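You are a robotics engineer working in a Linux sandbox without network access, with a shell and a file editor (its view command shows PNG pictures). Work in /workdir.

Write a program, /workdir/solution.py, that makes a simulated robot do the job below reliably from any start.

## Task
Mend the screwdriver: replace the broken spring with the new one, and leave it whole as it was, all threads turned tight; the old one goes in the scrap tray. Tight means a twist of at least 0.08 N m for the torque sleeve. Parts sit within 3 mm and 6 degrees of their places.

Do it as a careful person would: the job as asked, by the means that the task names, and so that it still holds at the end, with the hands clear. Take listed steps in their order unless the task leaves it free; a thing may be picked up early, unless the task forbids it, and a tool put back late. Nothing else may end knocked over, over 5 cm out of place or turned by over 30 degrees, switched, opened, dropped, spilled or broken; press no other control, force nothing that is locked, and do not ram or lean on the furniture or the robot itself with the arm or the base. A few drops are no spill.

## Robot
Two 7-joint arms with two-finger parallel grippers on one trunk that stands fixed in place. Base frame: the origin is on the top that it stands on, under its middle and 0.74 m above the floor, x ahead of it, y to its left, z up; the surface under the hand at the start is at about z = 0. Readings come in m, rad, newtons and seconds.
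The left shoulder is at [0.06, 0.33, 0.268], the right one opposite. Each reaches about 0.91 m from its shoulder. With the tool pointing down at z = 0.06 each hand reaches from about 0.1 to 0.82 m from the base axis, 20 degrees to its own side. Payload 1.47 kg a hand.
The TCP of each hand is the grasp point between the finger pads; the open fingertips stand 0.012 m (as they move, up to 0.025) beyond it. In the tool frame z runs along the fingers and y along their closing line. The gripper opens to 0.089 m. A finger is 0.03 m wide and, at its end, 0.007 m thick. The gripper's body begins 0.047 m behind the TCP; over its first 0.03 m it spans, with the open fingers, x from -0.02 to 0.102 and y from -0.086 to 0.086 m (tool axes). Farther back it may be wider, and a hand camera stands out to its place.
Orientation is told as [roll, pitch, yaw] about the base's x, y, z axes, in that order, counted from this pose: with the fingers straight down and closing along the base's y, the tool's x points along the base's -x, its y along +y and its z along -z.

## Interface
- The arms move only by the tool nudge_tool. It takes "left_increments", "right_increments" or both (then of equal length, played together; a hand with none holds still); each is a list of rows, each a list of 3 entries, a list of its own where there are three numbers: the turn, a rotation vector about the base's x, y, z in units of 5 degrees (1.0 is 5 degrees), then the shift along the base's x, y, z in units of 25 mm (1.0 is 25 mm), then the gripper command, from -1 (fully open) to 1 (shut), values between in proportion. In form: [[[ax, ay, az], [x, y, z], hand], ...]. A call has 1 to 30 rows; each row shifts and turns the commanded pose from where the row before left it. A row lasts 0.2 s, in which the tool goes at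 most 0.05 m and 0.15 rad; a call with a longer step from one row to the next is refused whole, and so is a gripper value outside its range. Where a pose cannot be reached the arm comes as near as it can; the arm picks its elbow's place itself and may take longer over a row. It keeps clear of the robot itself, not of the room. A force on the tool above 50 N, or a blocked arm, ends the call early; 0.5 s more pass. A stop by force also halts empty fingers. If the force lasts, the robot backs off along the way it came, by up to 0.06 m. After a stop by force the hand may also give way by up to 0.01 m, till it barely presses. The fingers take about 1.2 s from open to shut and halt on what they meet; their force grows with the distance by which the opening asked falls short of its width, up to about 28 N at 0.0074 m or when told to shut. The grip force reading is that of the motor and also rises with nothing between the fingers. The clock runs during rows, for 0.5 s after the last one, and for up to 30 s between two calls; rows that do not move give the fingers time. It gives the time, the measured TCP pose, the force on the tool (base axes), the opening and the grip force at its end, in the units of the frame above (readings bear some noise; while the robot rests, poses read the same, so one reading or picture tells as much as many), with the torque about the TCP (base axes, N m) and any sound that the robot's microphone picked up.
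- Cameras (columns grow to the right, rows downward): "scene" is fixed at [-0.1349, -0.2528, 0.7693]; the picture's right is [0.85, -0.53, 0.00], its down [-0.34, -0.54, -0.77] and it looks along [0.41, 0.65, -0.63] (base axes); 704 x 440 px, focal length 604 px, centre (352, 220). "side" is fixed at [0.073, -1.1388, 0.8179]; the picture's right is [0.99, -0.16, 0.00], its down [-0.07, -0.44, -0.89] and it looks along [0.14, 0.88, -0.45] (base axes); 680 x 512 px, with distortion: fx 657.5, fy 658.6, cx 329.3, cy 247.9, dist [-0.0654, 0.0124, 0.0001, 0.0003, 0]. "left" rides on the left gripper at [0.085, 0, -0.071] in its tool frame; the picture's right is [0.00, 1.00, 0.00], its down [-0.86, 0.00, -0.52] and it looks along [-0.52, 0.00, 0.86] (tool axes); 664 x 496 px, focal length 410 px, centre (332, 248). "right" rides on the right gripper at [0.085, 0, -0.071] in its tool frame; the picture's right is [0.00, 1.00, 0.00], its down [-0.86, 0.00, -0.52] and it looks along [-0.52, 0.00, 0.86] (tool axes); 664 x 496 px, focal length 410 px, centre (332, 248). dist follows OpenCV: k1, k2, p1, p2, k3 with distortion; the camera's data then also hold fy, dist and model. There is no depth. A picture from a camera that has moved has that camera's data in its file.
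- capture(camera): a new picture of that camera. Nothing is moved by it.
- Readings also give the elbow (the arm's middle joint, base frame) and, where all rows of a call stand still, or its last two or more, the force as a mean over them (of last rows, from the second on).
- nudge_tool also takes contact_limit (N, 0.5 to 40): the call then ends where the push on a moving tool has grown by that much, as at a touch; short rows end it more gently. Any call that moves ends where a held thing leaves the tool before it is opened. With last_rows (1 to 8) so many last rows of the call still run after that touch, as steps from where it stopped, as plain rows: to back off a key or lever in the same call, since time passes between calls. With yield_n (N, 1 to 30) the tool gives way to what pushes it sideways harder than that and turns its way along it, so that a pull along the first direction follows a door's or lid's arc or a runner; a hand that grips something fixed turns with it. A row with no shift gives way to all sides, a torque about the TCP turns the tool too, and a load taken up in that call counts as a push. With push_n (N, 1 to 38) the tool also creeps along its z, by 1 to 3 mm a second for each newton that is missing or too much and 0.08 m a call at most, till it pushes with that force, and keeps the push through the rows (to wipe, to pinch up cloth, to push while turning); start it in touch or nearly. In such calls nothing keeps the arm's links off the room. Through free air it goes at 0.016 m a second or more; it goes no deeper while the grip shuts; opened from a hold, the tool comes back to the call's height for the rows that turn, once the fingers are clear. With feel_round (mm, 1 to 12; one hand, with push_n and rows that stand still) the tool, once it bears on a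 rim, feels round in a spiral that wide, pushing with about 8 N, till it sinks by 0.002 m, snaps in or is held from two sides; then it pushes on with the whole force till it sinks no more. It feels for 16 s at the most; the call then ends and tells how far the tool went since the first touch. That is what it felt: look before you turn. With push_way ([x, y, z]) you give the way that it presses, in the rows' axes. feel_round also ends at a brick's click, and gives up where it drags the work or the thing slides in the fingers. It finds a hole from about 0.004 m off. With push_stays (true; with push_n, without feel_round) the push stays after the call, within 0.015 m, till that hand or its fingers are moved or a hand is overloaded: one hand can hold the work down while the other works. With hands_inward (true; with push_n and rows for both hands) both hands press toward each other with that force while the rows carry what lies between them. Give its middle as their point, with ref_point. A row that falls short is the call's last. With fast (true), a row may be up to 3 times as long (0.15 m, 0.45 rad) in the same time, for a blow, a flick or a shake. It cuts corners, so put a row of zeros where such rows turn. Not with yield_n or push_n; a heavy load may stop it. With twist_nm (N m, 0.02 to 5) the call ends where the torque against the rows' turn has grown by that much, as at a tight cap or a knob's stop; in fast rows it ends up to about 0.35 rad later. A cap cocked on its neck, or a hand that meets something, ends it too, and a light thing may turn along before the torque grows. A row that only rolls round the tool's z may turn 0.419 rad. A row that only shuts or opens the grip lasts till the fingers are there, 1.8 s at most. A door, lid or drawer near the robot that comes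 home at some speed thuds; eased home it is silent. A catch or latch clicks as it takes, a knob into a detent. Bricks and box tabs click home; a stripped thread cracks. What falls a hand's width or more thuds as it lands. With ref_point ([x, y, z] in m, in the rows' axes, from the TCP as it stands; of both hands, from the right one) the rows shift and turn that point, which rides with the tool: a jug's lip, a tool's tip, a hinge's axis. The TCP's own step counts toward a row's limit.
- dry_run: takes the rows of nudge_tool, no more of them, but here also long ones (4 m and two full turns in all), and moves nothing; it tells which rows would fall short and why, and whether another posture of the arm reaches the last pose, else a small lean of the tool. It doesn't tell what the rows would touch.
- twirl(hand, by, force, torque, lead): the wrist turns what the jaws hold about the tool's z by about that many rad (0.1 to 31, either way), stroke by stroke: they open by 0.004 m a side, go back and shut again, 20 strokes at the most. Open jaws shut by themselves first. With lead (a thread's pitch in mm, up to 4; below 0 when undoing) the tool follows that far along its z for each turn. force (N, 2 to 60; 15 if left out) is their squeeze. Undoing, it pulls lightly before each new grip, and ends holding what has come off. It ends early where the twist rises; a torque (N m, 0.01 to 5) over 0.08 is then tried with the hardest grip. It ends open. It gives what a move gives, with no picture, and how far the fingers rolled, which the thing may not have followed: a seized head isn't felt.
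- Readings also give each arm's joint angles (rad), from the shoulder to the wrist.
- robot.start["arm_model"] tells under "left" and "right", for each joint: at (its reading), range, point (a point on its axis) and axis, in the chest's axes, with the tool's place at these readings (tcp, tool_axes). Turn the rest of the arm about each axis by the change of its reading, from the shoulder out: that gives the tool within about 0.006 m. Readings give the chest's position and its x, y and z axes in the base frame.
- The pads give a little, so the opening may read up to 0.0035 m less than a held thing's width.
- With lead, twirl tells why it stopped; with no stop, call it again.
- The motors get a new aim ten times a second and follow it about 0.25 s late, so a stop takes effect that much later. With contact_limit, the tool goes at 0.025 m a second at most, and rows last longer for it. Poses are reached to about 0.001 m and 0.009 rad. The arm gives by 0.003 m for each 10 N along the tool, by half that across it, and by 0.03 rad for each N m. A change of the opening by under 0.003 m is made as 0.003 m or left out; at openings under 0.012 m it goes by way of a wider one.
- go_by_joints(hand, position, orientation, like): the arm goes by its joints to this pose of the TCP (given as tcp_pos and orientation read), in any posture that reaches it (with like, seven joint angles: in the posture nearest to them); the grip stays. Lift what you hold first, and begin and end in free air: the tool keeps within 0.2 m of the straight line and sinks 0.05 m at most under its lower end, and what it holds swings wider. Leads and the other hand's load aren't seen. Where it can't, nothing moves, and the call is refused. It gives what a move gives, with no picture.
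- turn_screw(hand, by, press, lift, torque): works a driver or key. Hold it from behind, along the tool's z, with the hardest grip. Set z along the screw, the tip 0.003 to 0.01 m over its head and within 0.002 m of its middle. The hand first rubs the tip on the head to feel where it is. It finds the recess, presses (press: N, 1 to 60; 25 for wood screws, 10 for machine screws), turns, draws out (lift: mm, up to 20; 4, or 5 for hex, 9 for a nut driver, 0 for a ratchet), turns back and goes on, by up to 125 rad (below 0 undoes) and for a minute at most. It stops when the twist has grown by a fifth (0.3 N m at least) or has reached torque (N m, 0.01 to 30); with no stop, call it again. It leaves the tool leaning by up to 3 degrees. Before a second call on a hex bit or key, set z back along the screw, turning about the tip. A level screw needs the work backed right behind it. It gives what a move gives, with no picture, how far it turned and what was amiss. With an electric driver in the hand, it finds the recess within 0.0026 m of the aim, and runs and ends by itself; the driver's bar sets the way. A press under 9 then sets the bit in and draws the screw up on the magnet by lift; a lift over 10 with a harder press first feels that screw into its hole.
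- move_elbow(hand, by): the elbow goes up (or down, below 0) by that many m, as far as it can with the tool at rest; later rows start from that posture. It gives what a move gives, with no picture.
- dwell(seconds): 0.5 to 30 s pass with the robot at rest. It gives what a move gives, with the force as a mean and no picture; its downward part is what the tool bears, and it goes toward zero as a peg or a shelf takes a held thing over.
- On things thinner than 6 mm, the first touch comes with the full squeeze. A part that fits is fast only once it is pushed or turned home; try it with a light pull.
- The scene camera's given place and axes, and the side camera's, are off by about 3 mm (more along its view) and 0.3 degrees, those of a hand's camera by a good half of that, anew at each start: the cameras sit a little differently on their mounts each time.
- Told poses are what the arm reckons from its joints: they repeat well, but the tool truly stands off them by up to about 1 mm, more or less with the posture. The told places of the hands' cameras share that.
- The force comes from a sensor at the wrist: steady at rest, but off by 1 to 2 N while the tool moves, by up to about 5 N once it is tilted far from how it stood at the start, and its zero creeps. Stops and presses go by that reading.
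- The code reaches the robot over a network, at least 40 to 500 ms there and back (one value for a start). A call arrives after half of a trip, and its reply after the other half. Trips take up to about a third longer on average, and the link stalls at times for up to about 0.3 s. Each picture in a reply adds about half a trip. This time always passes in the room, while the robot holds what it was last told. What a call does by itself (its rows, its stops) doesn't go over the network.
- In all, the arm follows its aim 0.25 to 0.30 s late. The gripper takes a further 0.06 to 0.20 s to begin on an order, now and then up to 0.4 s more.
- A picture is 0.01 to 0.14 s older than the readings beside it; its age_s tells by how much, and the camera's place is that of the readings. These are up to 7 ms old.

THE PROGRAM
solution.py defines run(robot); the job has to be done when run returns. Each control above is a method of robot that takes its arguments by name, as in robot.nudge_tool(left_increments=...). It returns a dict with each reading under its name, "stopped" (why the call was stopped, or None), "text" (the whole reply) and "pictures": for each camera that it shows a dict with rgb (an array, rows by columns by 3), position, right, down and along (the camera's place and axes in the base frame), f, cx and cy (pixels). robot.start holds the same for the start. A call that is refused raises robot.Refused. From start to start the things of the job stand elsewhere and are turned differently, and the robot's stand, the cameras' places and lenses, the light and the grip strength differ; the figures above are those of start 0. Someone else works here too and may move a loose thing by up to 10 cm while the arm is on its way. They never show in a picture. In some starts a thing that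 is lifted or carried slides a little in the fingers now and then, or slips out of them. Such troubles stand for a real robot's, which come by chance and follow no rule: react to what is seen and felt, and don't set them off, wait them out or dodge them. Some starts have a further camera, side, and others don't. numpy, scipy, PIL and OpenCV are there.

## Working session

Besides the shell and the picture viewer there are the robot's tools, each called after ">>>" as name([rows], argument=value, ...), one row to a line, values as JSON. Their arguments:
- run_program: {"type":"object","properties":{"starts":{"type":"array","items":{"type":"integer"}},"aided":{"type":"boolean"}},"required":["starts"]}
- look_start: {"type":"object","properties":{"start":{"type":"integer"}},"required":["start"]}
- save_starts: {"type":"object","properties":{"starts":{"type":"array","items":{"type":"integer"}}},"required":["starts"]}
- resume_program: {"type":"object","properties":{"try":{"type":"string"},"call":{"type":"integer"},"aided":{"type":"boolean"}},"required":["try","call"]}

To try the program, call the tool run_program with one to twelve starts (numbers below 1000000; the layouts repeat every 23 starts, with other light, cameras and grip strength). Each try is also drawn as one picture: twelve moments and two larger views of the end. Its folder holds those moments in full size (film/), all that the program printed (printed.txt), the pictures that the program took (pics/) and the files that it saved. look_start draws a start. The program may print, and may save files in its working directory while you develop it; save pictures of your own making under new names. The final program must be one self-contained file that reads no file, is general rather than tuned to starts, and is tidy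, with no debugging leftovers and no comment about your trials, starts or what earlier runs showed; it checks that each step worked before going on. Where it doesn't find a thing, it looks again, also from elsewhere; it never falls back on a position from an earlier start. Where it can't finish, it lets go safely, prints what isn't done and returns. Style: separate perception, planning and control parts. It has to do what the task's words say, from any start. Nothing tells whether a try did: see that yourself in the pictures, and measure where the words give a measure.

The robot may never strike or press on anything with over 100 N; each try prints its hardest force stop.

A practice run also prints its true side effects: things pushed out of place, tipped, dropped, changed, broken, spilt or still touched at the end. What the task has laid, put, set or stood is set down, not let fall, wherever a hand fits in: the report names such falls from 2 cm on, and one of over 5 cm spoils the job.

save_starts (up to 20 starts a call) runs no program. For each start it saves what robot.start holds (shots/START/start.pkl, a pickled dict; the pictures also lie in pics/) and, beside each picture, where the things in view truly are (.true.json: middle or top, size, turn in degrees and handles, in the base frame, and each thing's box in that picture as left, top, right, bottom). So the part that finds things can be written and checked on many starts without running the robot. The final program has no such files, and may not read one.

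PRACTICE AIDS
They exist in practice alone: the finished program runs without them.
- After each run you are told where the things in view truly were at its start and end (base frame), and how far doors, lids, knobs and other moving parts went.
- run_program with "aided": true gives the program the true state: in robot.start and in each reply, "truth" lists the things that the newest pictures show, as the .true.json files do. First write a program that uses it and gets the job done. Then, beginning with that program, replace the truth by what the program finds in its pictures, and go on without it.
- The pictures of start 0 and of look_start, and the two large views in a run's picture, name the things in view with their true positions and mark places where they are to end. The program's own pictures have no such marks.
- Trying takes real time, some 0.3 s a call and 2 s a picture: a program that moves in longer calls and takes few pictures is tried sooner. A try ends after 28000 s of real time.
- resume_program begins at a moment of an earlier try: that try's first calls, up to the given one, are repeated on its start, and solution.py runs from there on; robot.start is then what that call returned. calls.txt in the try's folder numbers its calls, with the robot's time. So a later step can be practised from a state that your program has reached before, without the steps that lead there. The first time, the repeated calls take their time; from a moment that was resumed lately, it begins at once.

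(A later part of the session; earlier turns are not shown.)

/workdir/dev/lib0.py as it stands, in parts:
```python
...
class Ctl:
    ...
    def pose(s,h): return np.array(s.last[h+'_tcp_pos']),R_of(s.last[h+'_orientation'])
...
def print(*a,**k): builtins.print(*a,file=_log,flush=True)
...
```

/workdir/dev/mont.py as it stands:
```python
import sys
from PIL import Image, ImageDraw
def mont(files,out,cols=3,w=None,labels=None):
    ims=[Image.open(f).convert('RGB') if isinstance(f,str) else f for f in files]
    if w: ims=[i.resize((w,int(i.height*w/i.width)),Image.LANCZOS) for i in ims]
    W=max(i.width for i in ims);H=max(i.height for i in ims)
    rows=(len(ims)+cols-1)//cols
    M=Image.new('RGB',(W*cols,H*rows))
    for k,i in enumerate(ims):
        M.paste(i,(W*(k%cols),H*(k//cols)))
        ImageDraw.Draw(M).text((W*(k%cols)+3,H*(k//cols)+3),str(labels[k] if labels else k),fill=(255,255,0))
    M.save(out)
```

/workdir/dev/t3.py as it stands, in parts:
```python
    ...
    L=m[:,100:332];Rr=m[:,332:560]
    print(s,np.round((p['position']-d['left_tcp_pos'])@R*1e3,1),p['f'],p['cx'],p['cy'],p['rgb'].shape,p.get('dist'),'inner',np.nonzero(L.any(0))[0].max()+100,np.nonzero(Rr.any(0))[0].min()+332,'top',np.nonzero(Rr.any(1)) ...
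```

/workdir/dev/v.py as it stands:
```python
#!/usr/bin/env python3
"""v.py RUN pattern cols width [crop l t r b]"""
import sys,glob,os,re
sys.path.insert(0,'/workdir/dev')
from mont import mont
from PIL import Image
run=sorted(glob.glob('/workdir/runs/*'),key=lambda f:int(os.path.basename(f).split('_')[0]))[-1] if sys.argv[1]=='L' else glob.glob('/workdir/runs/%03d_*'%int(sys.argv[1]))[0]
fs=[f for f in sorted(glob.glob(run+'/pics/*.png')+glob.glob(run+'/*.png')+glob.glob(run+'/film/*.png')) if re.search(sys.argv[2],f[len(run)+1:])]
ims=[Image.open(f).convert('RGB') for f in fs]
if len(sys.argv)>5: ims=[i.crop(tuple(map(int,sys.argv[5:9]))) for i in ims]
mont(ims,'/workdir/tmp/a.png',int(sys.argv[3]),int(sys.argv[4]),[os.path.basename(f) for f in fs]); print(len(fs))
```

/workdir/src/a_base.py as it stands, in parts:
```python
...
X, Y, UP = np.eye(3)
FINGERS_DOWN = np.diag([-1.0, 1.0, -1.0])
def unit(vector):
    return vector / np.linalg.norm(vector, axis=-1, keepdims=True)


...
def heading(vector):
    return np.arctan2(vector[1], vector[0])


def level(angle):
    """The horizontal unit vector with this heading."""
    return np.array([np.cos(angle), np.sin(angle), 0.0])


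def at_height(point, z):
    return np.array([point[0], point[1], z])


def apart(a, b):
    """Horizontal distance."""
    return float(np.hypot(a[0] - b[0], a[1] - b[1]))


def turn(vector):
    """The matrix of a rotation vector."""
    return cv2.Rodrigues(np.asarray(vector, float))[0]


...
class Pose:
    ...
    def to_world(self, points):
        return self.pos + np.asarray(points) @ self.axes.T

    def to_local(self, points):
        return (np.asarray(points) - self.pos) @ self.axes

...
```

>>> run_program(starts=[3,5,8,9,12,17,20,21], aided=true)

```text
start 3: the program ran to its end; ended at 26 s after 16 calls; force stops 0; side effects: none; picture: runs/009_start3/film.png
truly, at the start (base frame, m): new spring middle [0.291, 0.384, 0.01], turned -106.0 degrees; torque sleeve middle [0.2, 0.31, 0.174], turned -90.0 degrees; scrap tray top [0.18, 0.47, 0.004], turned -90.0 degrees; clutch leaflet middle [0.456, 0.215, 0.133], turned -79.0 degrees; purple and green fan jig middle [0.349, -0.113, 0.031], turned -90.0 degrees; wide white plug middle [0.202, -0.109, 0.005], turned -90.0 degrees
truly, at the end (base frame, m): new spring middle [0.291, 0.384, 0.01], turned -106.0 degrees; torque sleeve middle [0.2, 0.31, 0.174], turned -90.0 degrees; scrap tray top [0.18, 0.47, 0.004], turned -90.0 degrees; cordless screwdriver middle [0.2, 0.31, 0.114], turned -90.0 degrees; scrap tray middle [0.18, 0.47, 0.015], turned -90.0 degrees; clutch leaflet middle [0.456, 0.215, 0.133], turned -79.0 degrees; purple and green fan jig middle [0.349, -0.113, 0.031], turned -90.0 degrees; ageing supply middle [0.33, -0.335, 0.038], turned -90.0 degrees; narrow white plug middle [0.201, -0.157, 0.005], turned -90.0 degrees; channel chart middle [0.541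, -0.335, 0.133], turned -90.0 degrees; wide white plug middle [0.202, -0.109, 0.005], turned -90.0 degrees; wide red plug middle [0.202, -0.244, 0.005], turned -90.0 degrees

start 5: the program ran to its end; ended at 19 s after 16 calls; force stops 0; side effects: none; picture: runs/009_start5/film.png
truly, at the start (base frame, m): new spring middle [0.082, 0.112, 0.01], turned 32.0 degrees; torque sleeve middle [0.2, 0.31, 0.174], turned -90.0 degrees; scrap tray top [0.18, 0.47, 0.004], turned -90.0 degrees; purple and green fan jig middle [0.349, -0.113, 0.031], turned -90.0 degrees; clutch leaflet middle [0.394, 0.323, 0.133], turned -98.0 degrees; wide white plug middle [0.202, -0.109, 0.005], turned -90.0 degrees
truly, at the end (base frame, m): new spring middle [0.082, 0.112, 0.01], turned 32.0 degrees; torque sleeve middle [0.2, 0.31, 0.174], turned -90.0 degrees; cordless screwdriver middle [0.2, 0.31, 0.114], turned -90.0 degrees; clutch leaflet middle [0.394, 0.323, 0.133], turned -98.0 degrees; scrap tray middle [0.18, 0.47, 0.015], turned -90.0 degrees; purple and green fan jig middle [0.349, -0.113, 0.031], turned -90.0 degrees; ageing supply middle [0.33, -0.335, 0.038], turned -90.0 degrees; narrow white plug middle [0.201, -0.157, 0.005], turned -90.0 degrees; channel chart middle [0.541, -0.335, 0.133], turned -90.0 degrees; wide white plug middle [0.202, -0.109, 0.005], turned -90.0 degrees; wide red plug middle [0.202, -0.244, 0.005], turned -90.0 degrees

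start 8: the program ran to its end; ended at 19 s after 16 calls; force stops 0; side effects: none; picture: runs/009_start8/film.png
truly, at the start (base frame, m): new spring middle [0.054, 0.215, 0.01], turned -34.0 degrees; torque sleeve middle [0.2, 0.31, 0.174], turned -90.0 degrees; scrap tray top [0.18, 0.47, 0.004], turned -90.0 degrees; purple and green fan jig middle [0.349, -0.113, 0.031], turned -90.0 degrees; cordless screwdriver middle [0.2, 0.31, 0.114], turned -90.0 degrees; wide white plug middle [0.202, -0.109, 0.005], turned -90.0 degrees; narrow white plug middle [0.201, -0.157, 0.005], turned -90.0 degrees; scrap tray middle [0.18, 0.47, 0.015], turned -90.0 degrees
truly, at the end (base frame, m): new spring middle [0.054, 0.215, 0.01], turned -34.0 degrees; torque sleeve middle [0.2, 0.31, 0.174], turned -90.0 degrees; scrap tray top [0.18, 0.47, 0.004], turned -90.0 degrees; cordless screwdriver middle [0.2, 0.31, 0.114], turned -90.0 degrees; scrap tray middle [0.18, 0.47, 0.015], turned -90.0 degrees; clutch leaflet middle [0.504, 0.349, 0.133], turned -94.0 degrees; purple and green fan jig middle [0.349, -0.113, 0.031], turned -90.0 degrees; ageing supply middle [0.33, -0.335, 0.038], turned -90.0 degrees; narrow white plug middle [0.201, -0.157, 0.005], turned -90.0 degrees; channel chart middle [0.541, -0.335, 0.133], turned -90.0 degrees; wide white plug middle [0.202, -0.109, 0.005], turned -90.0 degrees; wide red plug middle [0.202, -0.244, 0.005], turned -90.0 degrees

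start 9: the program ran to its end; ended at 19 s after 16 calls; force stops 0; side effects: none; picture: runs/009_start9/film.png
truly, at the start (base frame, m): new spring middle [0.07, 0.092, 0.01], turned 10.0 degrees; torque sleeve middle [0.2, 0.31, 0.174], turned -90.0 degrees; scrap tray top [0.18, 0.47, 0.004], turned -90.0 degrees; purple and green fan jig middle [0.349, -0.113, 0.031], turned -90.0 degrees; scrap tray middle [0.18, 0.47, 0.015], turned -90.0 degrees
truly, at the end (base frame, m): new spring middle [0.07, 0.092, 0.01], turned 10.0 degrees; torque sleeve middle [0.2, 0.31, 0.174], turned -90.0 degrees; scrap tray top [0.18, 0.47, 0.004], turned -90.0 degrees; cordless screwdriver middle [0.2, 0.31, 0.114], turned -90.0 degrees; clutch leaflet middle [0.38, 0.337, 0.133], turned -96.0 degrees; scrap tray middle [0.18, 0.47, 0.015], turned -90.0 degrees; purple and green fan jig middle [0.349, -0.113, 0.031], turned -90.0 degrees; ageing supply middle [0.33, -0.335, 0.038], turned -90.0 degrees; channel chart middle [0.541, -0.335, 0.133], turned -90.0 degrees; wide white plug middle [0.202, -0.109, 0.005], turned -90.0 degrees

start 12: the program ran to its end; ended at 19 s after 16 calls; force stops 0; side effects: none; picture: runs/009_start12/film.png
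truly, at the start (base frame, m): new spring middle [0.22, 0.42, 0.01], turned 73.0 degrees; torque sleeve middle [0.2, 0.36, 0.174], turned -90.0 degrees; scrap tray top [0.18, 0.52, 0.004], turned -90.0 degrees; channel chart middle [0.541, -0.285, 0.133], turned -90.0 degrees; ageing supply middle [0.33, -0.285, 0.038], turned -90.0 degrees; pink and blue fan jig middle [0.349, -0.507, 0.031], turned -90.0 degrees; purple and green fan jig middle [0.349, -0.063, 0.031], turned -90.0 degrees; wide red plug middle [0.202, -0.193, 0.005], turned -90.0 degrees
truly, at the end (base frame, m): new spring middle [0.22, 0.42, 0.01], turned 73.0 degrees; torque sleeve middle [0.2, 0.36, 0.174], turned -90.0 degrees; scrap tray top [0.18, 0.52, 0.004], turned -90.0 degrees; cordless screwdriver middle [0.2, 0.36, 0.114], turned -90.0 degrees; clutch leaflet middle [0.352, 0.397, 0.133], turned -89.0 degrees; scrap tray middle [0.18, 0.52, 0.015], turned -90.0 degrees; ageing supply middle [0.33, -0.285, 0.038], turned -90.0 degrees; purple and green fan jig middle [0.349, -0.063, 0.031], turned -90.0 degrees; channel chart middle [0.541, -0.285, 0.133], turned -90.0 degrees; wide red plug middle [0.202, -0.193, 0.005], turned -90.0 degrees; narrow white plug middle [0.201, -0.106, 0.005], turned -90.0 degrees; wide white plug middle [0.202, -0.059, 0.005], turned -90.0 degrees

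start 17: the program ran to its end; ended at 19 s after 16 calls; force stops 0; side effects: none; picture: runs/009_start17/film.png
truly, at the start (base frame, m): new spring middle [0.026, 0.22, 0.01], turned -173.0 degrees; torque sleeve middle [0.2, 0.31, 0.174], turned -90.0 degrees; scrap tray top [0.18, 0.47, 0.004], turned -90.0 degrees; clutch leaflet middle [0.422, 0.25, 0.133], turned -110.0 degrees; purple and green fan jig middle [0.349, -0.113, 0.031], turned -90.0 degrees
truly, at the end (base frame, m): new spring middle [0.026, 0.22, 0.01], turned -173.0 degrees; torque sleeve middle [0.2, 0.31, 0.174], turned -90.0 degrees; scrap tray top [0.18, 0.47, 0.004], turned -90.0 degrees; cordless screwdriver middle [0.2, 0.31, 0.114], turned -90.0 degrees; scrap tray middle [0.18, 0.47, 0.015], turned -90.0 degrees; clutch leaflet middle [0.422, 0.25, 0.133], turned -110.0 degrees; purple and green fan jig middle [0.349, -0.113, 0.031], turned -90.0 degrees; ageing supply middle [0.33, -0.335, 0.038], turned -90.0 degrees; channel chart middle [0.541, -0.335, 0.133], turned -90.0 degrees; wide red plug middle [0.202, -0.244, 0.005], turned -90.0 degrees

start 20: the program ran to its end; ended at 20 s after 16 calls; force stops 0; side effects: none; picture: runs/009_start20/film.png
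truly, at the start (base frame, m): new spring middle [0.1, 0.137, 0.01], turned -46.0 degrees; torque sleeve middle [0.2, 0.31, 0.174], turned -90.0 degrees; scrap tray top [0.18, 0.47, 0.004], turned -90.0 degrees; purple and green fan jig middle [0.349, -0.113, 0.031], turned -90.0 degrees; cordless screwdriver middle [0.2, 0.31, 0.114], turned -90.0 degrees; wide white plug middle [0.202, -0.109, 0.005], turned -90.0 degrees; clutch leaflet middle [0.43, 0.356, 0.133], turned -101.0 degrees; narrow white plug middle [0.201, -0.157, 0.005], turned -90.0 degrees
truly, at the end (base frame, m): new spring middle [0.1, 0.137, 0.01], turned -46.0 degrees; torque sleeve middle [0.2, 0.31, 0.174], turned -90.0 degrees; scrap tray top [0.18, 0.47, 0.004], turned -90.0 degrees; cordless screwdriver middle [0.2, 0.31, 0.114], turned -90.0 degrees; scrap tray middle [0.18, 0.47, 0.015], turned -90.0 degrees; clutch leaflet middle [0.43, 0.356, 0.133], turned -101.0 degrees; purple and green fan jig middle [0.349, -0.113, 0.031], turned -90.0 degrees; ageing supply middle [0.33, -0.335, 0.038], turned -90.0 degrees; narrow white plug middle [0.201, -0.157, 0.005], turned -90.0 degrees; channel chart middle [0.541, -0.335, 0.133], turned -90.0 degrees; wide white plug middle [0.202, -0.109, 0.005], turned -90.0 degrees; wide red plug middle [0.202, -0.244, 0.005], turned -90.0 degrees

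start 21: the program ran to its end; ended at 18 s after 16 calls; force stops 0; side effects: none; picture: runs/009_start21/film.png
truly, at the start (base frame, m): new spring middle [0.22, 0.175, 0.01], turned -88.0 degrees; torque sleeve middle [0.2, 0.36, 0.174], turned -90.0 degrees; scrap tray top [0.18, 0.52, 0.004], turned -90.0 degrees; purple and green fan jig middle [0.349, -0.063, 0.031], turned -90.0 degrees; scrap tray middle [0.18, 0.52, 0.015], turned -90.0 degrees
truly, at the end (base frame, m): new spring middle [0.22, 0.175, 0.01], turned -88.0 degrees; torque sleeve middle [0.2, 0.36, 0.174], turned -90.0 degrees; scrap tray top [0.18, 0.52, 0.004], turned -90.0 degrees; cordless screwdriver middle [0.2, 0.36, 0.114], turned -90.0 degrees; clutch leaflet middle [0.391, 0.327, 0.133], turned -88.0 degrees; scrap tray middle [0.18, 0.52, 0.015], turned -90.0 degrees; ageing supply middle [0.33, -0.285, 0.038], turned -90.0 degrees; purple and green fan jig middle [0.349, -0.063, 0.031], turned -90.0 degrees; channel chart middle [0.541, -0.285, 0.133], turned -90.0 degrees; wide red plug middle [0.202, -0.193, 0.005], turned -90.0 degrees; narrow white plug middle [0.201, -0.106, 0.005], turned -90.0 degrees; wide white plug middle [0.202, -0.059, 0.005], turned -90.0 degrees
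```

```bash
cd /workdir/dev
python3 -c "
from mont import *
import pickle
ims=[]
for s in (12,17,8):
    D=pickle.load(open(f'../runs/009_start{s}/D.pkl','rb'))
    ims+=[Image.fromarray(D[i][0]['pictures']['left']['rgb']) for i in (0,1,2)]
mont(ims,'../tmp/a.png',3,500)
"
```

```text
(no output)
```

View /workdir/tmp/a.png

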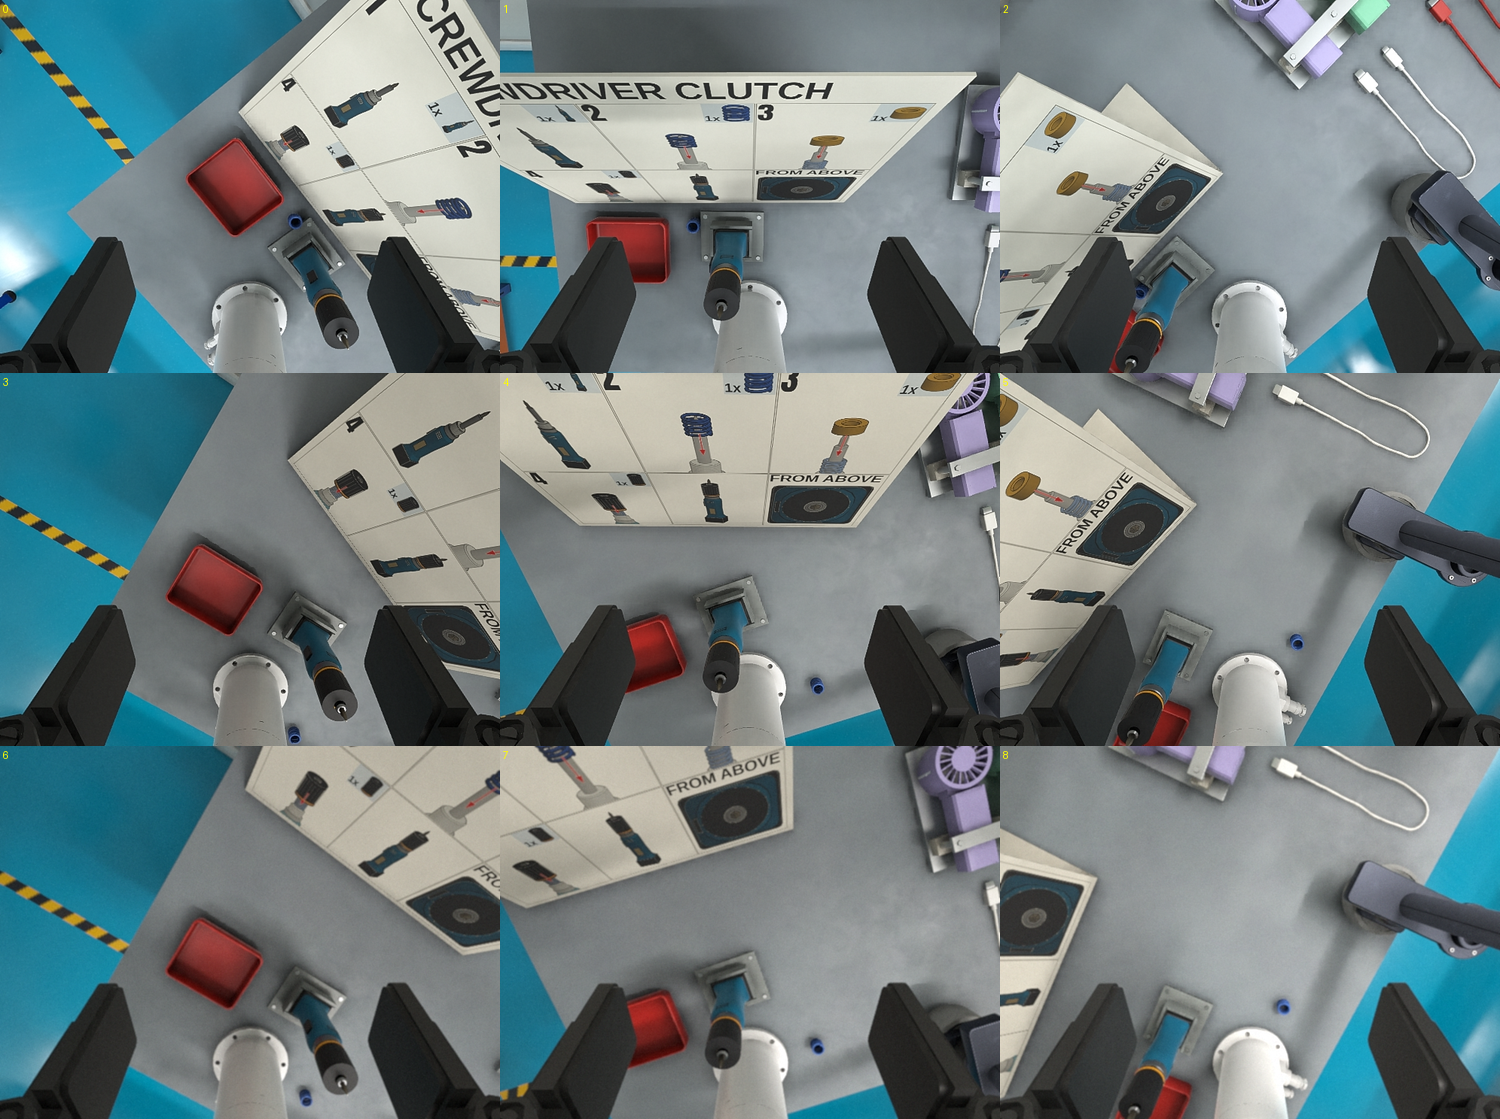

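```bash
cd /workdir; cat >> src/a_base.py <<'E'
# =============================================================================
# The things of the job
# =============================================================================


@dataclass(frozen=True)
class Part:
    """A cylindrical part of the clutch."""
    name: str
    colour: str
    radius: float
    height: float
    seat: float     # height of its foot when it rests loose on the screwdriver
    bare: float     # how much of it the fingertips leave free above its foot


SLEEVE = Part("torque sleeve", "black", 0.018, 0.045, 0.158, 0.009)
RING = Part("thrust ring", "yellow", 0.0117, 0.009, 0.184, 0.0015)
OLD_SPRING = Part("broken spring", "rust", 0.0102, 0.020, 0.164, 0.003)
NEW_SPRING = Part("new spring", "blue", 0.0102, 0.020, 0.164, 0.003)

SLEEVE_TIGHT = 0.152        # height of the sleeve's foot when it is screwed home
BAND_ABOVE_FOOT = 0.003     # the orange band round the sleeve
BIT_TIP = 0.219
PLATE_HALF = np.array([0.044, 0.044, 0.004])
SOCKET_HALF = np.array([0.032, 0.032, 0.019])
TRAY_HALF = np.array([0.06, 0.05, 0.015])
TRAY_FLOOR = 0.004
LEAFLET_SIZE = np.array([0.193, 0.42, 0.265])     # leaning back, wide, high


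@dataclass(frozen=True, eq=False)
class Placing:
    """Where a part is: its middle and its axis, from foot to top."""
    part: Part
    centre: np.ndarray
    axis: np.ndarray = field(default_factory=UP.copy)

    @classmethod
    def standing(cls, part, spot, floor):
        return cls(part, at_height(spot, floor + part.height / 2))

    @property
    def upright(self):
        return self.axis[2] > 0.7

    @property
    def lying(self):
        return abs(self.axis[2]) <= 0.7

    @property
    def lowest(self):
        steep = min(abs(self.axis[2]), 1.0)
        return self.centre[2] - self.part.height / 2 * steep - self.part.radius * np.sqrt(1 - steep ** 2)

    def circle(self, above_foot, count=48):
        first = unit(np.cross(self.axis, X if abs(self.axis[2]) > 0.7 else UP))
        angles = np.linspace(0, 2 * np.pi, count, endpoint=False)[:, None]
        spokes = np.cos(angles) * first + np.sin(angles) * np.cross(self.axis, first)
        return self.centre + (above_foot - self.part.height / 2) * self.axis + self.part.radius * spokes

    def rims(self, count=48):
        return np.vstack([self.circle(0.0, count), self.circle(self.part.height, count)])

    def into(self, tool):
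        """The same placing, told in the tool's frame."""
        return Placing(self.part, tool.to_local(self.centre), self.axis @ tool.axes)

    def out_of(self, tool):
        return Placing(self.part, tool.to_world(self.centre), tool.axes @ self.axis)


E
cat > src/b_perception.py <<'E'
# =============================================================================
# Perception
# =============================================================================

# Middle and half width of the hue in degrees, least saturation, least value.
COLOURS = {
    "blue": (228, 17, 0.42, 0.08),
    "yellow": (47, 12, 0.48, 0.15),
    "orange": (38, 14, 0.45, 0.20),
    "rust": (20, 11, 0.42, 0.10),
    "red": (358, 11, 0.50, 0.10),
    "teal": (196, 15, 0.45, 0.08),
}

CELL = 0.003
GRID = np.stack(np.meshgrid(np.arange(-0.1, 0.7, CELL), np.arange(-0.8, 0.8, CELL), 0.0,
                            indexing="ij"), axis=-1)[:, :, 0]
COMPASS = np.array([level(angle)[:2] for angle in np.linspace(0, 2 * np.pi, 40, endpoint=False)])


def on_grid(chart, points):
    """Look up a chart of the bench at these points."""
    cells = np.rint((np.asarray(points)[..., :2] - GRID[0, 0, :2]) / CELL).astype(int)
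    return chart[cells[..., 0].clip(0, chart.shape[0] - 1), cells[..., 1].clip(0, chart.shape[1] - 1)]


def grid_distance(point):
    return np.linalg.norm(GRID[..., :2] - point[:2], axis=-1)


def room_within(chart):
    """For each cell of a region, its distance from the region's border."""
    return CELL * cv2.distanceTransform(chart.astype(np.uint8), cv2.DIST_L2, 5)


def disc(radius):
    return cv2.getStructuringElement(cv2.MORPH_ELLIPSE, (2 * int(round(radius)) + 1,) * 2)


def largest_region(mask):
    count, labels, stats, _ = cv2.connectedComponentsWithStats(mask.astype(np.uint8), connectivity=4)
    return labels == 1 + np.argmax(stats[1:, cv2.CC_STAT_AREA]) if count > 1 else labels > 0


def pixels_of(mask):
    return np.argwhere(mask)[:, ::-1].astype(float)


def extent(pixels):
    """How far a shape reaches in each direction of the picture: its convex outline."""
    return (pixels @ COMPASS.T).max(axis=0)


class View:
    """A picture with its camera."""

    def __init__(self, picture, tool=None, mount_error=np.zeros(3)):
        self.rgb = cv2.GaussianBlur(np.asarray(picture["rgb"], np.float32) / 255, (0, 0), 0.7)
        self.tool = tool
        self.pos = np.array(picture["position"], float) + (tool.axes @ mount_error if tool else 0.0)
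        self.axes = Rotation.from_matrix(
            np.column_stack([picture[key] for key in ("right", "down", "along")])).as_matrix()
        self.focal = np.array([picture["f"], picture.get("fy", picture["f"])])
        self.centre = np.array([picture["cx"], picture["cy"]]) - 0.5
        self.radial = np.array(picture.get("dist", [0.0, 0.0]))[:2]
        self._masks = {}

    def _stretch(self, flat):
        square = np.minimum((flat ** 2).sum(axis=-1, keepdims=True), 2.0)
        return 1 + self.radial[0] * square + self.radial[1] * square ** 2

    def project(self, points):
        local = (points - self.pos) @ self.axes
        flat = local[..., :2] / np.maximum(local[..., 2:], 1e-3)
        return flat * self._stretch(flat) * self.focal + self.centre

    def rays(self, pixels):
        flat = bent = (pixels - self.centre) / self.focal
        for _ in range(3):
            flat = bent / self._stretch(flat)
        return unit(np.concatenate([flat, np.ones_like(flat[..., :1])], axis=-1)) @ self.axes.T

    def on_plane(self, pixels, z):
        rays = self.rays(pixels)
        return self.pos + rays * (z - self.pos[2]) / np.minimum(rays[..., 2:], -1e-3)

    def scale(self, point):
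        """Pixels per metre at this point."""
        return self.focal[0] / max((point - self.pos) @ self.axes[:, 2], 0.02)

    def shows(self, points):
        pixels = self.project(points)
        return bool(np.all((pixels > 1) & (pixels < np.array(self.rgb.shape[1::-1]) - 2)))

    def sample(self, image, points, outside=0.0):
        pixels = self.project(points)
        return map_coordinates(np.asarray(image, np.float32), [pixels[..., 1], pixels[..., 0]],
                               order=1, cval=outside)

    def silhouette(self, points, margin=0.0):
        mask = np.zeros(self.rgb.shape[:2], np.uint8)
        hull = cv2.convexHull(np.rint(self.project(points)).clip(-5000, 5000).astype(np.int32))
        cv2.fillConvexPoly(mask, hull, 1)
        if margin:
            cv2.polylines(mask, [hull], True, 1, 1 + int(2 * margin * self.scale(points.mean(axis=0))))
        return mask > 0

    @cached_property
    def hsv(self):
        return np.moveaxis(cv2.cvtColor(self.rgb, cv2.COLOR_RGB2HSV), -1, 0)

    @cached_property
    def grey_level(self):
        """The brightness of the bench: the darker share of what has no colour."""
        _, saturation, value = self.hsv
        greys = value[(saturation < 0.25) & (value > 0.35 * np.percentile(value, 90))]
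        return float(np.percentile(greys, 35)) if greys.size else 0.5

    def mask(self, colour):
        if colour not in self._masks:
            hue, saturation, value = self.hsv
            if colour == "black":
                found = (value < 0.55 * self.grey_level) & (saturation * value < 0.07)
            else:
                middle, spread, least_saturation, least_value = COLOURS[colour]
                found = ((np.abs((hue - middle + 180) % 360 - 180) < spread)
                         & (saturation > least_saturation) & (value > least_value))
            self._masks[colour] = found
        return self._masks[colour]


# ---- The workplace ----------------------------------------------------------


def facing_side(view, spots, radius, heights, angles):
    """Points on the camera's side of upright cylinders that stand at these spots."""
    bearing = np.arctan2(view.pos[1] - spots[:, 1], view.pos[0] - spots[:, 0])[:, None] + np.array(angles)
    x, y = spots[:, :1] + radius * np.cos(bearing), spots[:, 1:2] + radius * np.sin(bearing)
    return np.concatenate([np.stack([x, y, np.full_like(x, z)], axis=-1) for z in heights], axis=1)


def find_screwdriver(views):
    """The spot where an orange band sits between a teal body and a black sleeve, or None."""
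    band = SLEEVE_TIGHT + BAND_ABOVE_FOOT

    def share(view, colour, spots, heights, angles):
        points = facing_side(view, spots, SLEEVE.radius, heights, angles)
        return view.sample(view.mask(colour), points).mean(axis=1)

    def likeness(view, spots):
        return (share(view, "teal", spots, (0.06, 0.08, 0.1, 0.12, 0.13), (-0.7, 0, 0.7))
                * share(view, "black", spots, (0.168, 0.178, 0.188), (-0.9, 0, 0.9)))

    best, best_score = None, 0.3
    for view in views:
        spots = view.on_plane(pixels_of(view.mask("orange")), band)
        spots = spots[np.linalg.norm(spots, axis=1) < 1.0] * (1, 1, 0)
        if not len(spots):
            continue
        spots += SLEEVE.radius * unit(spots - at_height(view.pos, 0.0))
        scores = likeness(view, spots) * share(view, "orange", spots, (band,), np.linspace(-1, 1, 7))
        scores *= sum(likeness(other, spots) for other in views)
        if scores.max() > best_score:
            best, best_score = spots[scores.argmax()], scores.max()
    return best


def bare_bench(view):
    """Chart of where this view shows the empty bench: its largest plain grey region."""
    brightness = np.log(cv2.GaussianBlur(view.rgb.mean(axis=2), (0, 0), 1.2) + 0.05)
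    slope = np.hypot(*np.gradient(brightness))
    plain = (slope < 0.018) & (cv2.blur(view.hsv[1], (5, 5)) < 0.25) & ~view.mask("black")
    region = largest_region(cv2.morphologyEx(plain.astype(np.uint8), cv2.MORPH_OPEN, disc(2)))
    region = cv2.morphologyEx(region.astype(np.uint8), cv2.MORPH_CLOSE, disc(2))
    return view.sample(cv2.dilate(region, disc(2)), GRID) > 0.5


def find_leaflet(views, bare):
    """The middle of the leaflet's foot edge, with x toward its back, or None."""
    paper, seen = np.zeros((2,) + bare.shape, np.float32)
    for view in views:
        red, _, blue = np.moveaxis(cv2.GaussianBlur(view.rgb, (0, 0), 1.0) + 0.02, -1, 0)
        creaminess = np.where(view.hsv[1] < 0.35, np.log(red) + 3 * np.log(red / blue), -9.0)
        chart = view.sample(creaminess, GRID, np.nan)
        shown = ~np.isnan(chart)
        if (shown & bare).any():
            paper += shown & (chart > np.median(chart[shown & bare]) + 0.35)
            seen += shown & (view.sample(view.mask("black"), GRID) < 0.5)
    paper = (paper / np.maximum(seen, 1)).clip(0, 1)
    half = int(LEAFLET_SIZE[1] / 2 / CELL) + 8
    steps = CELL * np.stack(np.mgrid[-half:half + 1, -half:half + 1], axis=-1)
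    best, best_score = None, 0.3
    for facing in np.radians(np.arange(-50, 51, 1.5)):
        behind, along = steps @ level(facing)[:2], steps @ level(facing + np.pi / 2)[:2]
        edge = np.clip(behind / CELL, -1, 1) * (np.abs(behind) < 0.014) * (np.abs(along) < LEAFLET_SIZE[1] / 2)
        scores = cv2.filter2D(paper, -1, (edge / edge.clip(0).sum()).astype(np.float32))
        if scores.max() > best_score:
            best_score = scores.max()
            best = Pose(GRID.reshape(-1, 3)[scores.argmax()], turn(UP * facing))
    return best


def find_holder(spot, bare):
    """The holder's square plate round this spot, turned so that it covers the least bare bench."""
    corners = np.array([[x, y, 0.0] for x in np.linspace(-1, 1, 31) for y in np.linspace(-1, 1, 31)])
    poses = [Pose(at_height(spot, 0.0), turn(UP * angle)) for angle in np.radians(np.arange(-45, 45, 1.5))]
    return min(poses, key=lambda pose: on_grid(bare, pose.to_world(corners * (PLATE_HALF + 0.008))).sum())


def tray_outline(tray):
    rounding = 0.012
    rim = np.c_[np.sign(COMPASS.round(6)) * (TRAY_HALF[:2] - rounding) + rounding * COMPASS, np.zeros(len(COMPASS))]
    return tray.to_world(np.vstack([rim, rim + 2 * TRAY_HALF[2] * UP]))


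def find_tray(views):
    """The red tray's pose, from the view in which its outline fits best, or None."""
    best, best_misfit = None, 0.004
    for view in views:
        pixels = pixels_of(largest_region(view.mask("red")))
        if len(pixels) < 200:
            continue
        outline, middle = extent(pixels) + 0.5, view.on_plane(pixels.mean(axis=0), TRAY_HALF[2])

        def tray(values):
            return Pose(at_height(values, 0.0), turn(UP * values[2]))

        for angle in np.radians([0, 45, 90, 135]):
            fit = least_squares(lambda values: extent(view.project(tray_outline(tray(values)))) - outline,
                                [middle[0], middle[1], angle], loss="cauchy", f_scale=2.0,
                                x_scale=[0.01, 0.01, 0.2], max_nfev=30)
            misfit = np.percentile(np.abs(fit.fun), 70) / view.scale(middle)
            if misfit < best_misfit:
                best, best_misfit = tray(fit.x), misfit
    return best


# ---- The parts --------------------------------------------------------------


def band_rays(view, placing, margin):
    """Rays to the sleeve's orange band, sought near this placing, or None."""
    zone = placing.rims() if margin > 0.01 else placing.circle(BAND_ABOVE_FOOT)
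    beside_black = cv2.dilate(view.mask("black").astype(np.uint8), disc(1 + 0.004 * view.scale(placing.centre)))
    pixels = pixels_of(view.mask("orange") & view.silhouette(zone, margin) & (beside_black > 0))
    return view.rays(pixels[::1 + len(pixels) // 400]) if len(pixels) >= 25 else None


def band_misfit(eye, rays, placing):
    """By how much each ray misses the band's middle line, on the side that faces the eye."""
    band = placing.circle(BAND_ABOVE_FOOT, 72)
    spokes = unit(band - band.mean(axis=0))
    sights = unit(band - eye)
    facing = (spokes * sights).sum(axis=1) < 0.1
    band, sights = band[facing], sights[facing]
    nearest = (rays @ sights.T).argmax(axis=1)
    across = unit(np.cross(sights, np.cross(placing.axis, spokes[facing])))[nearest]
    misses = (rays - sights[nearest]) * np.linalg.norm(band - eye, axis=1)[nearest, None]
    sideways = (misses * across).sum(axis=1)
    beyond_end = (np.linalg.norm(misses - sideways[:, None] * across, axis=1) - 0.001).clip(0)
    return np.copysign(np.hypot(sideways, beyond_end), sideways)


def centre_on_band(views, spot):
    """From views of the tight sleeve round the tool's axis: its spot and the camera's mounting error."""
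    sleeve = Placing.standing(SLEEVE, spot, SLEEVE_TIGHT)
    sights = [(view, band_rays(view, sleeve, 0.008)) for view in views]
    if any(rays is None for _, rays in sights):
        return None

    def misfit(values):
        placing = Placing.standing(SLEEVE, spot[:2] + values[:2], SLEEVE_TIGHT)
        misses = [band_misfit(view.pos + view.tool.axes @ values[2:], rays, placing) for view, rays in sights]
        return np.concatenate(misses + [values[2:] * 0.5])

    fit = least_squares(lambda mm: 1e3 * misfit(mm / 1e3), np.zeros(5), loss="soft_l1", f_scale=1.5)
    if np.median(np.abs(fit.fun)) > 1.2:
        return None
    return at_height(spot[:2] + fit.x[:2] / 1e3, 0.0), fit.x[2:] / 1e3


class Trace:
    """What one view shows of a part near a guess: the sleeve's band, or another part's outline."""

    def __init__(self, view, guess, margin):
        self.view, self.rays, self.outline = view, None, None
        if guess.part is SLEEVE:
            self.rays = band_rays(view, guess, margin)
            return
        scale = view.scale(guess.centre)
        mask = (view.mask(guess.part.colour) & view.silhouette(guess.rims(), margin)).astype(np.uint8)
        mask = cv2.morphologyEx(mask, cv2.MORPH_OPEN, disc(1))
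        pixels = pixels_of(largest_region(cv2.dilate(mask, disc(1 + 0.0015 * scale))) & (mask > 0))
        if len(pixels) > 0.6 * (guess.part.radius * scale) ** 2:
            self.outline = extent(pixels) + 0.3

    def __bool__(self):
        return self.rays is not None or self.outline is not None

    def misfit(self, placing):
        if self.rays is not None:
            return band_misfit(self.view.pos, self.rays, placing) * np.sqrt(len(COMPASS) / len(self.rays))
        return (extent(self.view.project(placing.rims())) - self.outline) / self.view.scale(placing.centre)

    def doubt(self, placing):
        """The mean misfit; for the sleeve also how much of its side fails to be black."""
        doubt = float(np.sqrt((self.misfit(placing) ** 2).sum() / len(COMPASS)))
        if self.rays is not None:
            side = np.vstack([placing.circle(height, 24) for height in (0.012, 0.02, 0.03, 0.04)])
            body = self.view.silhouette(side) & ~self.view.silhouette(placing.circle(SLEEVE.height))
            doubt += 0.003 * (1 - self.view.mask("black")[body].mean()) if body.any() else 0.003
        return doubt


def fit_placing(traces, guess, height_doubt):
    """Shift the guess, and turn it if it lies, till it fits the traces."""
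    def placing(values):
        swing = values[3] / 20 if guess.lying else 0.0
        return Placing(guess.part, guess.centre + values[:3] / 1e3, turn(UP * swing) @ guess.axis)

    def misfit(values):
        misses = [1e3 * trace.misfit(placing(values)) for trace in traces]
        return np.concatenate(misses + [[1e-3 * values[2] / height_doubt, 0.01 * values[3]]])

    return placing(least_squares(misfit, np.zeros(4), diff_step=None, max_nfev=25, xtol=1e-3).x)


def doubt_of(traces, placing):
    return max(trace.doubt(placing) for trace in traces)


def confirm_part(views, guess, height_doubt=0.0003, margin=0.009):
    """The part's exact placing if the views show it about as guessed, else None."""
    traces = [Trace(view, guess, margin) for view in views]
    if not all(traces):
        return None
    placing = fit_placing(traces, guess, height_doubt)
    fits = doubt_of(traces, placing) < (0.0018 if guess.part is SLEEVE else 0.0009)
    return placing if fits and np.linalg.norm(placing.centre - guess.centre) < margin else None


def recognise_part(views, part, spot, floor):
    """The placing of a part that stands, lies or is upside down near this spot, or None."""
    guesses = [Placing.standing(part, spot, floor)]
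    traces = [trace for trace in (Trace(view, guesses[0], 0.025) for view in views) if trace]
    if not traces:
        return None
    if part is SLEEVE:
        guesses.append(replace(guesses[0], axis=-UP))
    for angle in np.arange(0, 2 * np.pi if part is SLEEVE else np.pi, np.pi / 4):
        guesses.append(Placing(part, at_height(spot, floor + part.radius), level(angle)))
    best = min((fit_placing(traces, guess, 0.001) for guess in guesses), key=lambda fit: doubt_of(traces, fit))
    fits = doubt_of(traces, best) < (0.0022 if part is SLEEVE else 0.0014)
    return best if fits and abs(best.lowest - floor) < 0.012 else None


def likely_spots(views, part, region):
    """Spots of the region that show a patch of the part's colour and size, the likeliest first."""
    core = disc(0.8 * part.radius / CELL).astype(np.float32)
    reach = np.hypot(part.radius, part.height / 2)
    steps = CELL * np.hypot(*np.mgrid[-25:26, -25:26])
    surround = ((steps > 1.6 * reach) & (steps < 1.6 * reach + 0.012)).astype(np.float32)
    scores = np.zeros(region.shape, np.float32)
    for view in views:
        chart = view.sample(view.mask(part.colour), GRID + UP * part.height / 2)
        patch = cv2.filter2D(chart, -1, core / core.sum()) - 2 * cv2.filter2D(chart, -1, surround / surround.sum())
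        scores += patch.clip(0) * region
    spots = []
    while scores.max() > 0.25 and len(spots) < 4:
        spots.append(GRID.reshape(-1, 3)[scores.argmax()])
        scores[grid_distance(spots[-1]) < 2.5 * reach] = 0
    return spots


E
cat > dev/t4.py <<'E'
import sys,pickle,json,time,glob; sys.path.insert(0,'/workdir/dev')
for f in ('a_base','b_perception'): exec(open(f'/workdir/src/{f}.py').read())
from mont import *
np.set_printoptions(precision=1,suppress=True)
out=[]
for s in range(23):
    st=pickle.load(open(f'/workdir/shots/{s}/start.pkl','rb'));T={t['name']:t for t in json.load(open(f'/workdir/shots/{s}/pics/000_scene.true.json'))['things']}
    r=find_screwdriver([View(p) for k,p in st['pictures'].items() if k!='side'])
    out.append(None if r is None else round(1e3*apart(r,T['torque sleeve']['centre'])))
print(out)
ims=[]
for s in (3,5,8,9,12,17,20,21):
    D=pickle.load(open(f'/workdir/runs/009_start{s}/D.pkl','rb'));T={t['name']:t for r,_ in D for t in r['truth']}
    V=[View(list(r['pictures'].values())[0],Pose(np.array(l['left_tcp_pos']),Rotation.from_euler('xyz',l['left_orientation']).as_matrix()@FINGERS_DOWN)) for r,l in D]
    t0=time.time()
    sp=find_screwdriver(V[:3]);bare=np.any([bare_bench(v) for v in V[:3]],0);lf=find_leaflet(V[:3],bare);tr=find_tray(V[:3]);ho=find_holder(sp,bare)
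    c=np.array(T['torque sleeve']['centre']);L=T['clutch leaflet'];tt=T['scrap tray'];ns=np.array(T['new spring']['centre'])
    a=confirm_part([V[4]],Placing.standing(SLEEVE,sp,.152));cb=centre_on_band(V[5:],a.centre)
    ls=likely_spots(V[:4],NEW_SPRING,cv2.dilate(bare.astype(np.uint8),disc(12))>0);rp=recognise_part(V[:3],NEW_SPRING,ls[0],0)
    print(s,'sd',(sp-c)[:2]*1e3,(a.centre-c)[:2]*1e3,(cb[0]-c)[:2]*1e3,cb[1]*1e3,'leaf',(lf.to_world([.0965,0,0])-L['centre'])[:2]*1e3,round(np.degrees(heading(lf.axes[:,0]))-90-L['yaw'],1),'tray',(tr.pos-tt.get('top',tt.get('centre')))[:2]*1e3,round(np.degrees(heading(tr.axes[:,0]))),'hold',round(np.degrees(heading(ho.axes[:,0]))),'spr',len(ls),(ls[0]-ns)[:2]*1e3,rp and ((rp.centre-ns)*1e3).round(1).tolist(),rp and rp.axis[2],round(time.time()-t0,1))
    ims.append(Image.fromarray((bare[:220,220:]*255).astype(np.uint8)))
mont(ims,'/workdir/tmp/a.png',4)
E
cd tmp; python3 ../dev/t4.py
```

```text
[7, 8, 8, 0, 16, 3, 5, None, 6, 3, 13, 6, 8, 831, 5, 6, 8, 10, 10, 3, 2, 3, 1]
3 sd [-3.  -1.6] [-1.3 -3.5] [ 0.5 -1. ] [-0.6 -2.8  1.3] leaf [-2.4 -2.8] 0.5 tray [ 1.1 -3.9] 91 hold 3 spr 1 [-1. -5.] [-0.5, -3.7, -1.3] 1.0 1.4
5 sd [3.1 1.9] [0.6 2.6] [1.2 0.8] [-0.9  1.7  2.3] leaf [0.6 0.6] 0.0 tray [0.4 2.6] 90 hold 2 spr 1 [4. 0.] None None 1.2
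8 sd [0.7 0.4] [ 2.1 -1.3] [ 1.2 -0.5] [-3.4 -1.   3.6] leaf [2.3 6.1] 0.5 tray [ 0.7 -1.6] 91 hold 4 spr 1 [-1. -1.] None None 1.3
9 sd [2.7 0.8] [2.2 2.4] [0.1 1.2] [-3.8  1.4  3.2] leaf [-0.1  1.1] -0.5 tray [1.2 3.1] 90 hold 2 spr 1 [4. 2.] None None 1.2
12 sd [-0.1  1.6] [1.9 0.5] [0.7 0.6] [-3.  -0.7  3.3] leaf [1.5 1.7] 0.0 tray [1.3 1.9] 90 hold 10 spr 4 [-2.  1.] None None 1.4
17 sd [ 1.  -1.3] [2.1 0.2] [-0.9  0.7] [-4.2  0.1  1.2] leaf [3.7 6. ] 0.0 tray [1.9 1.7] 90 hold 3 spr 4 [3. 0.] None None 1.4
20 sd [-1.2  1.4] [ 0.4 -0.5] [-0.9 -0.1] [-3.5 -0.6  3.8] leaf [-0.3 -1.4] 0.0 tray [0.2 1.2] 90 hold 0 spr 2 [ 1. -1.] None None 1.4
21 sd [-1.5 -1.9] [-0.8 -1.3] [-0.8  0.6] [-1.  -1.7  1. ] leaf [-1.5 -0.3] -1.0 tray [2.  0.3] 90 hold 4 spr 2 [-2.  0.] None None 1.3
```

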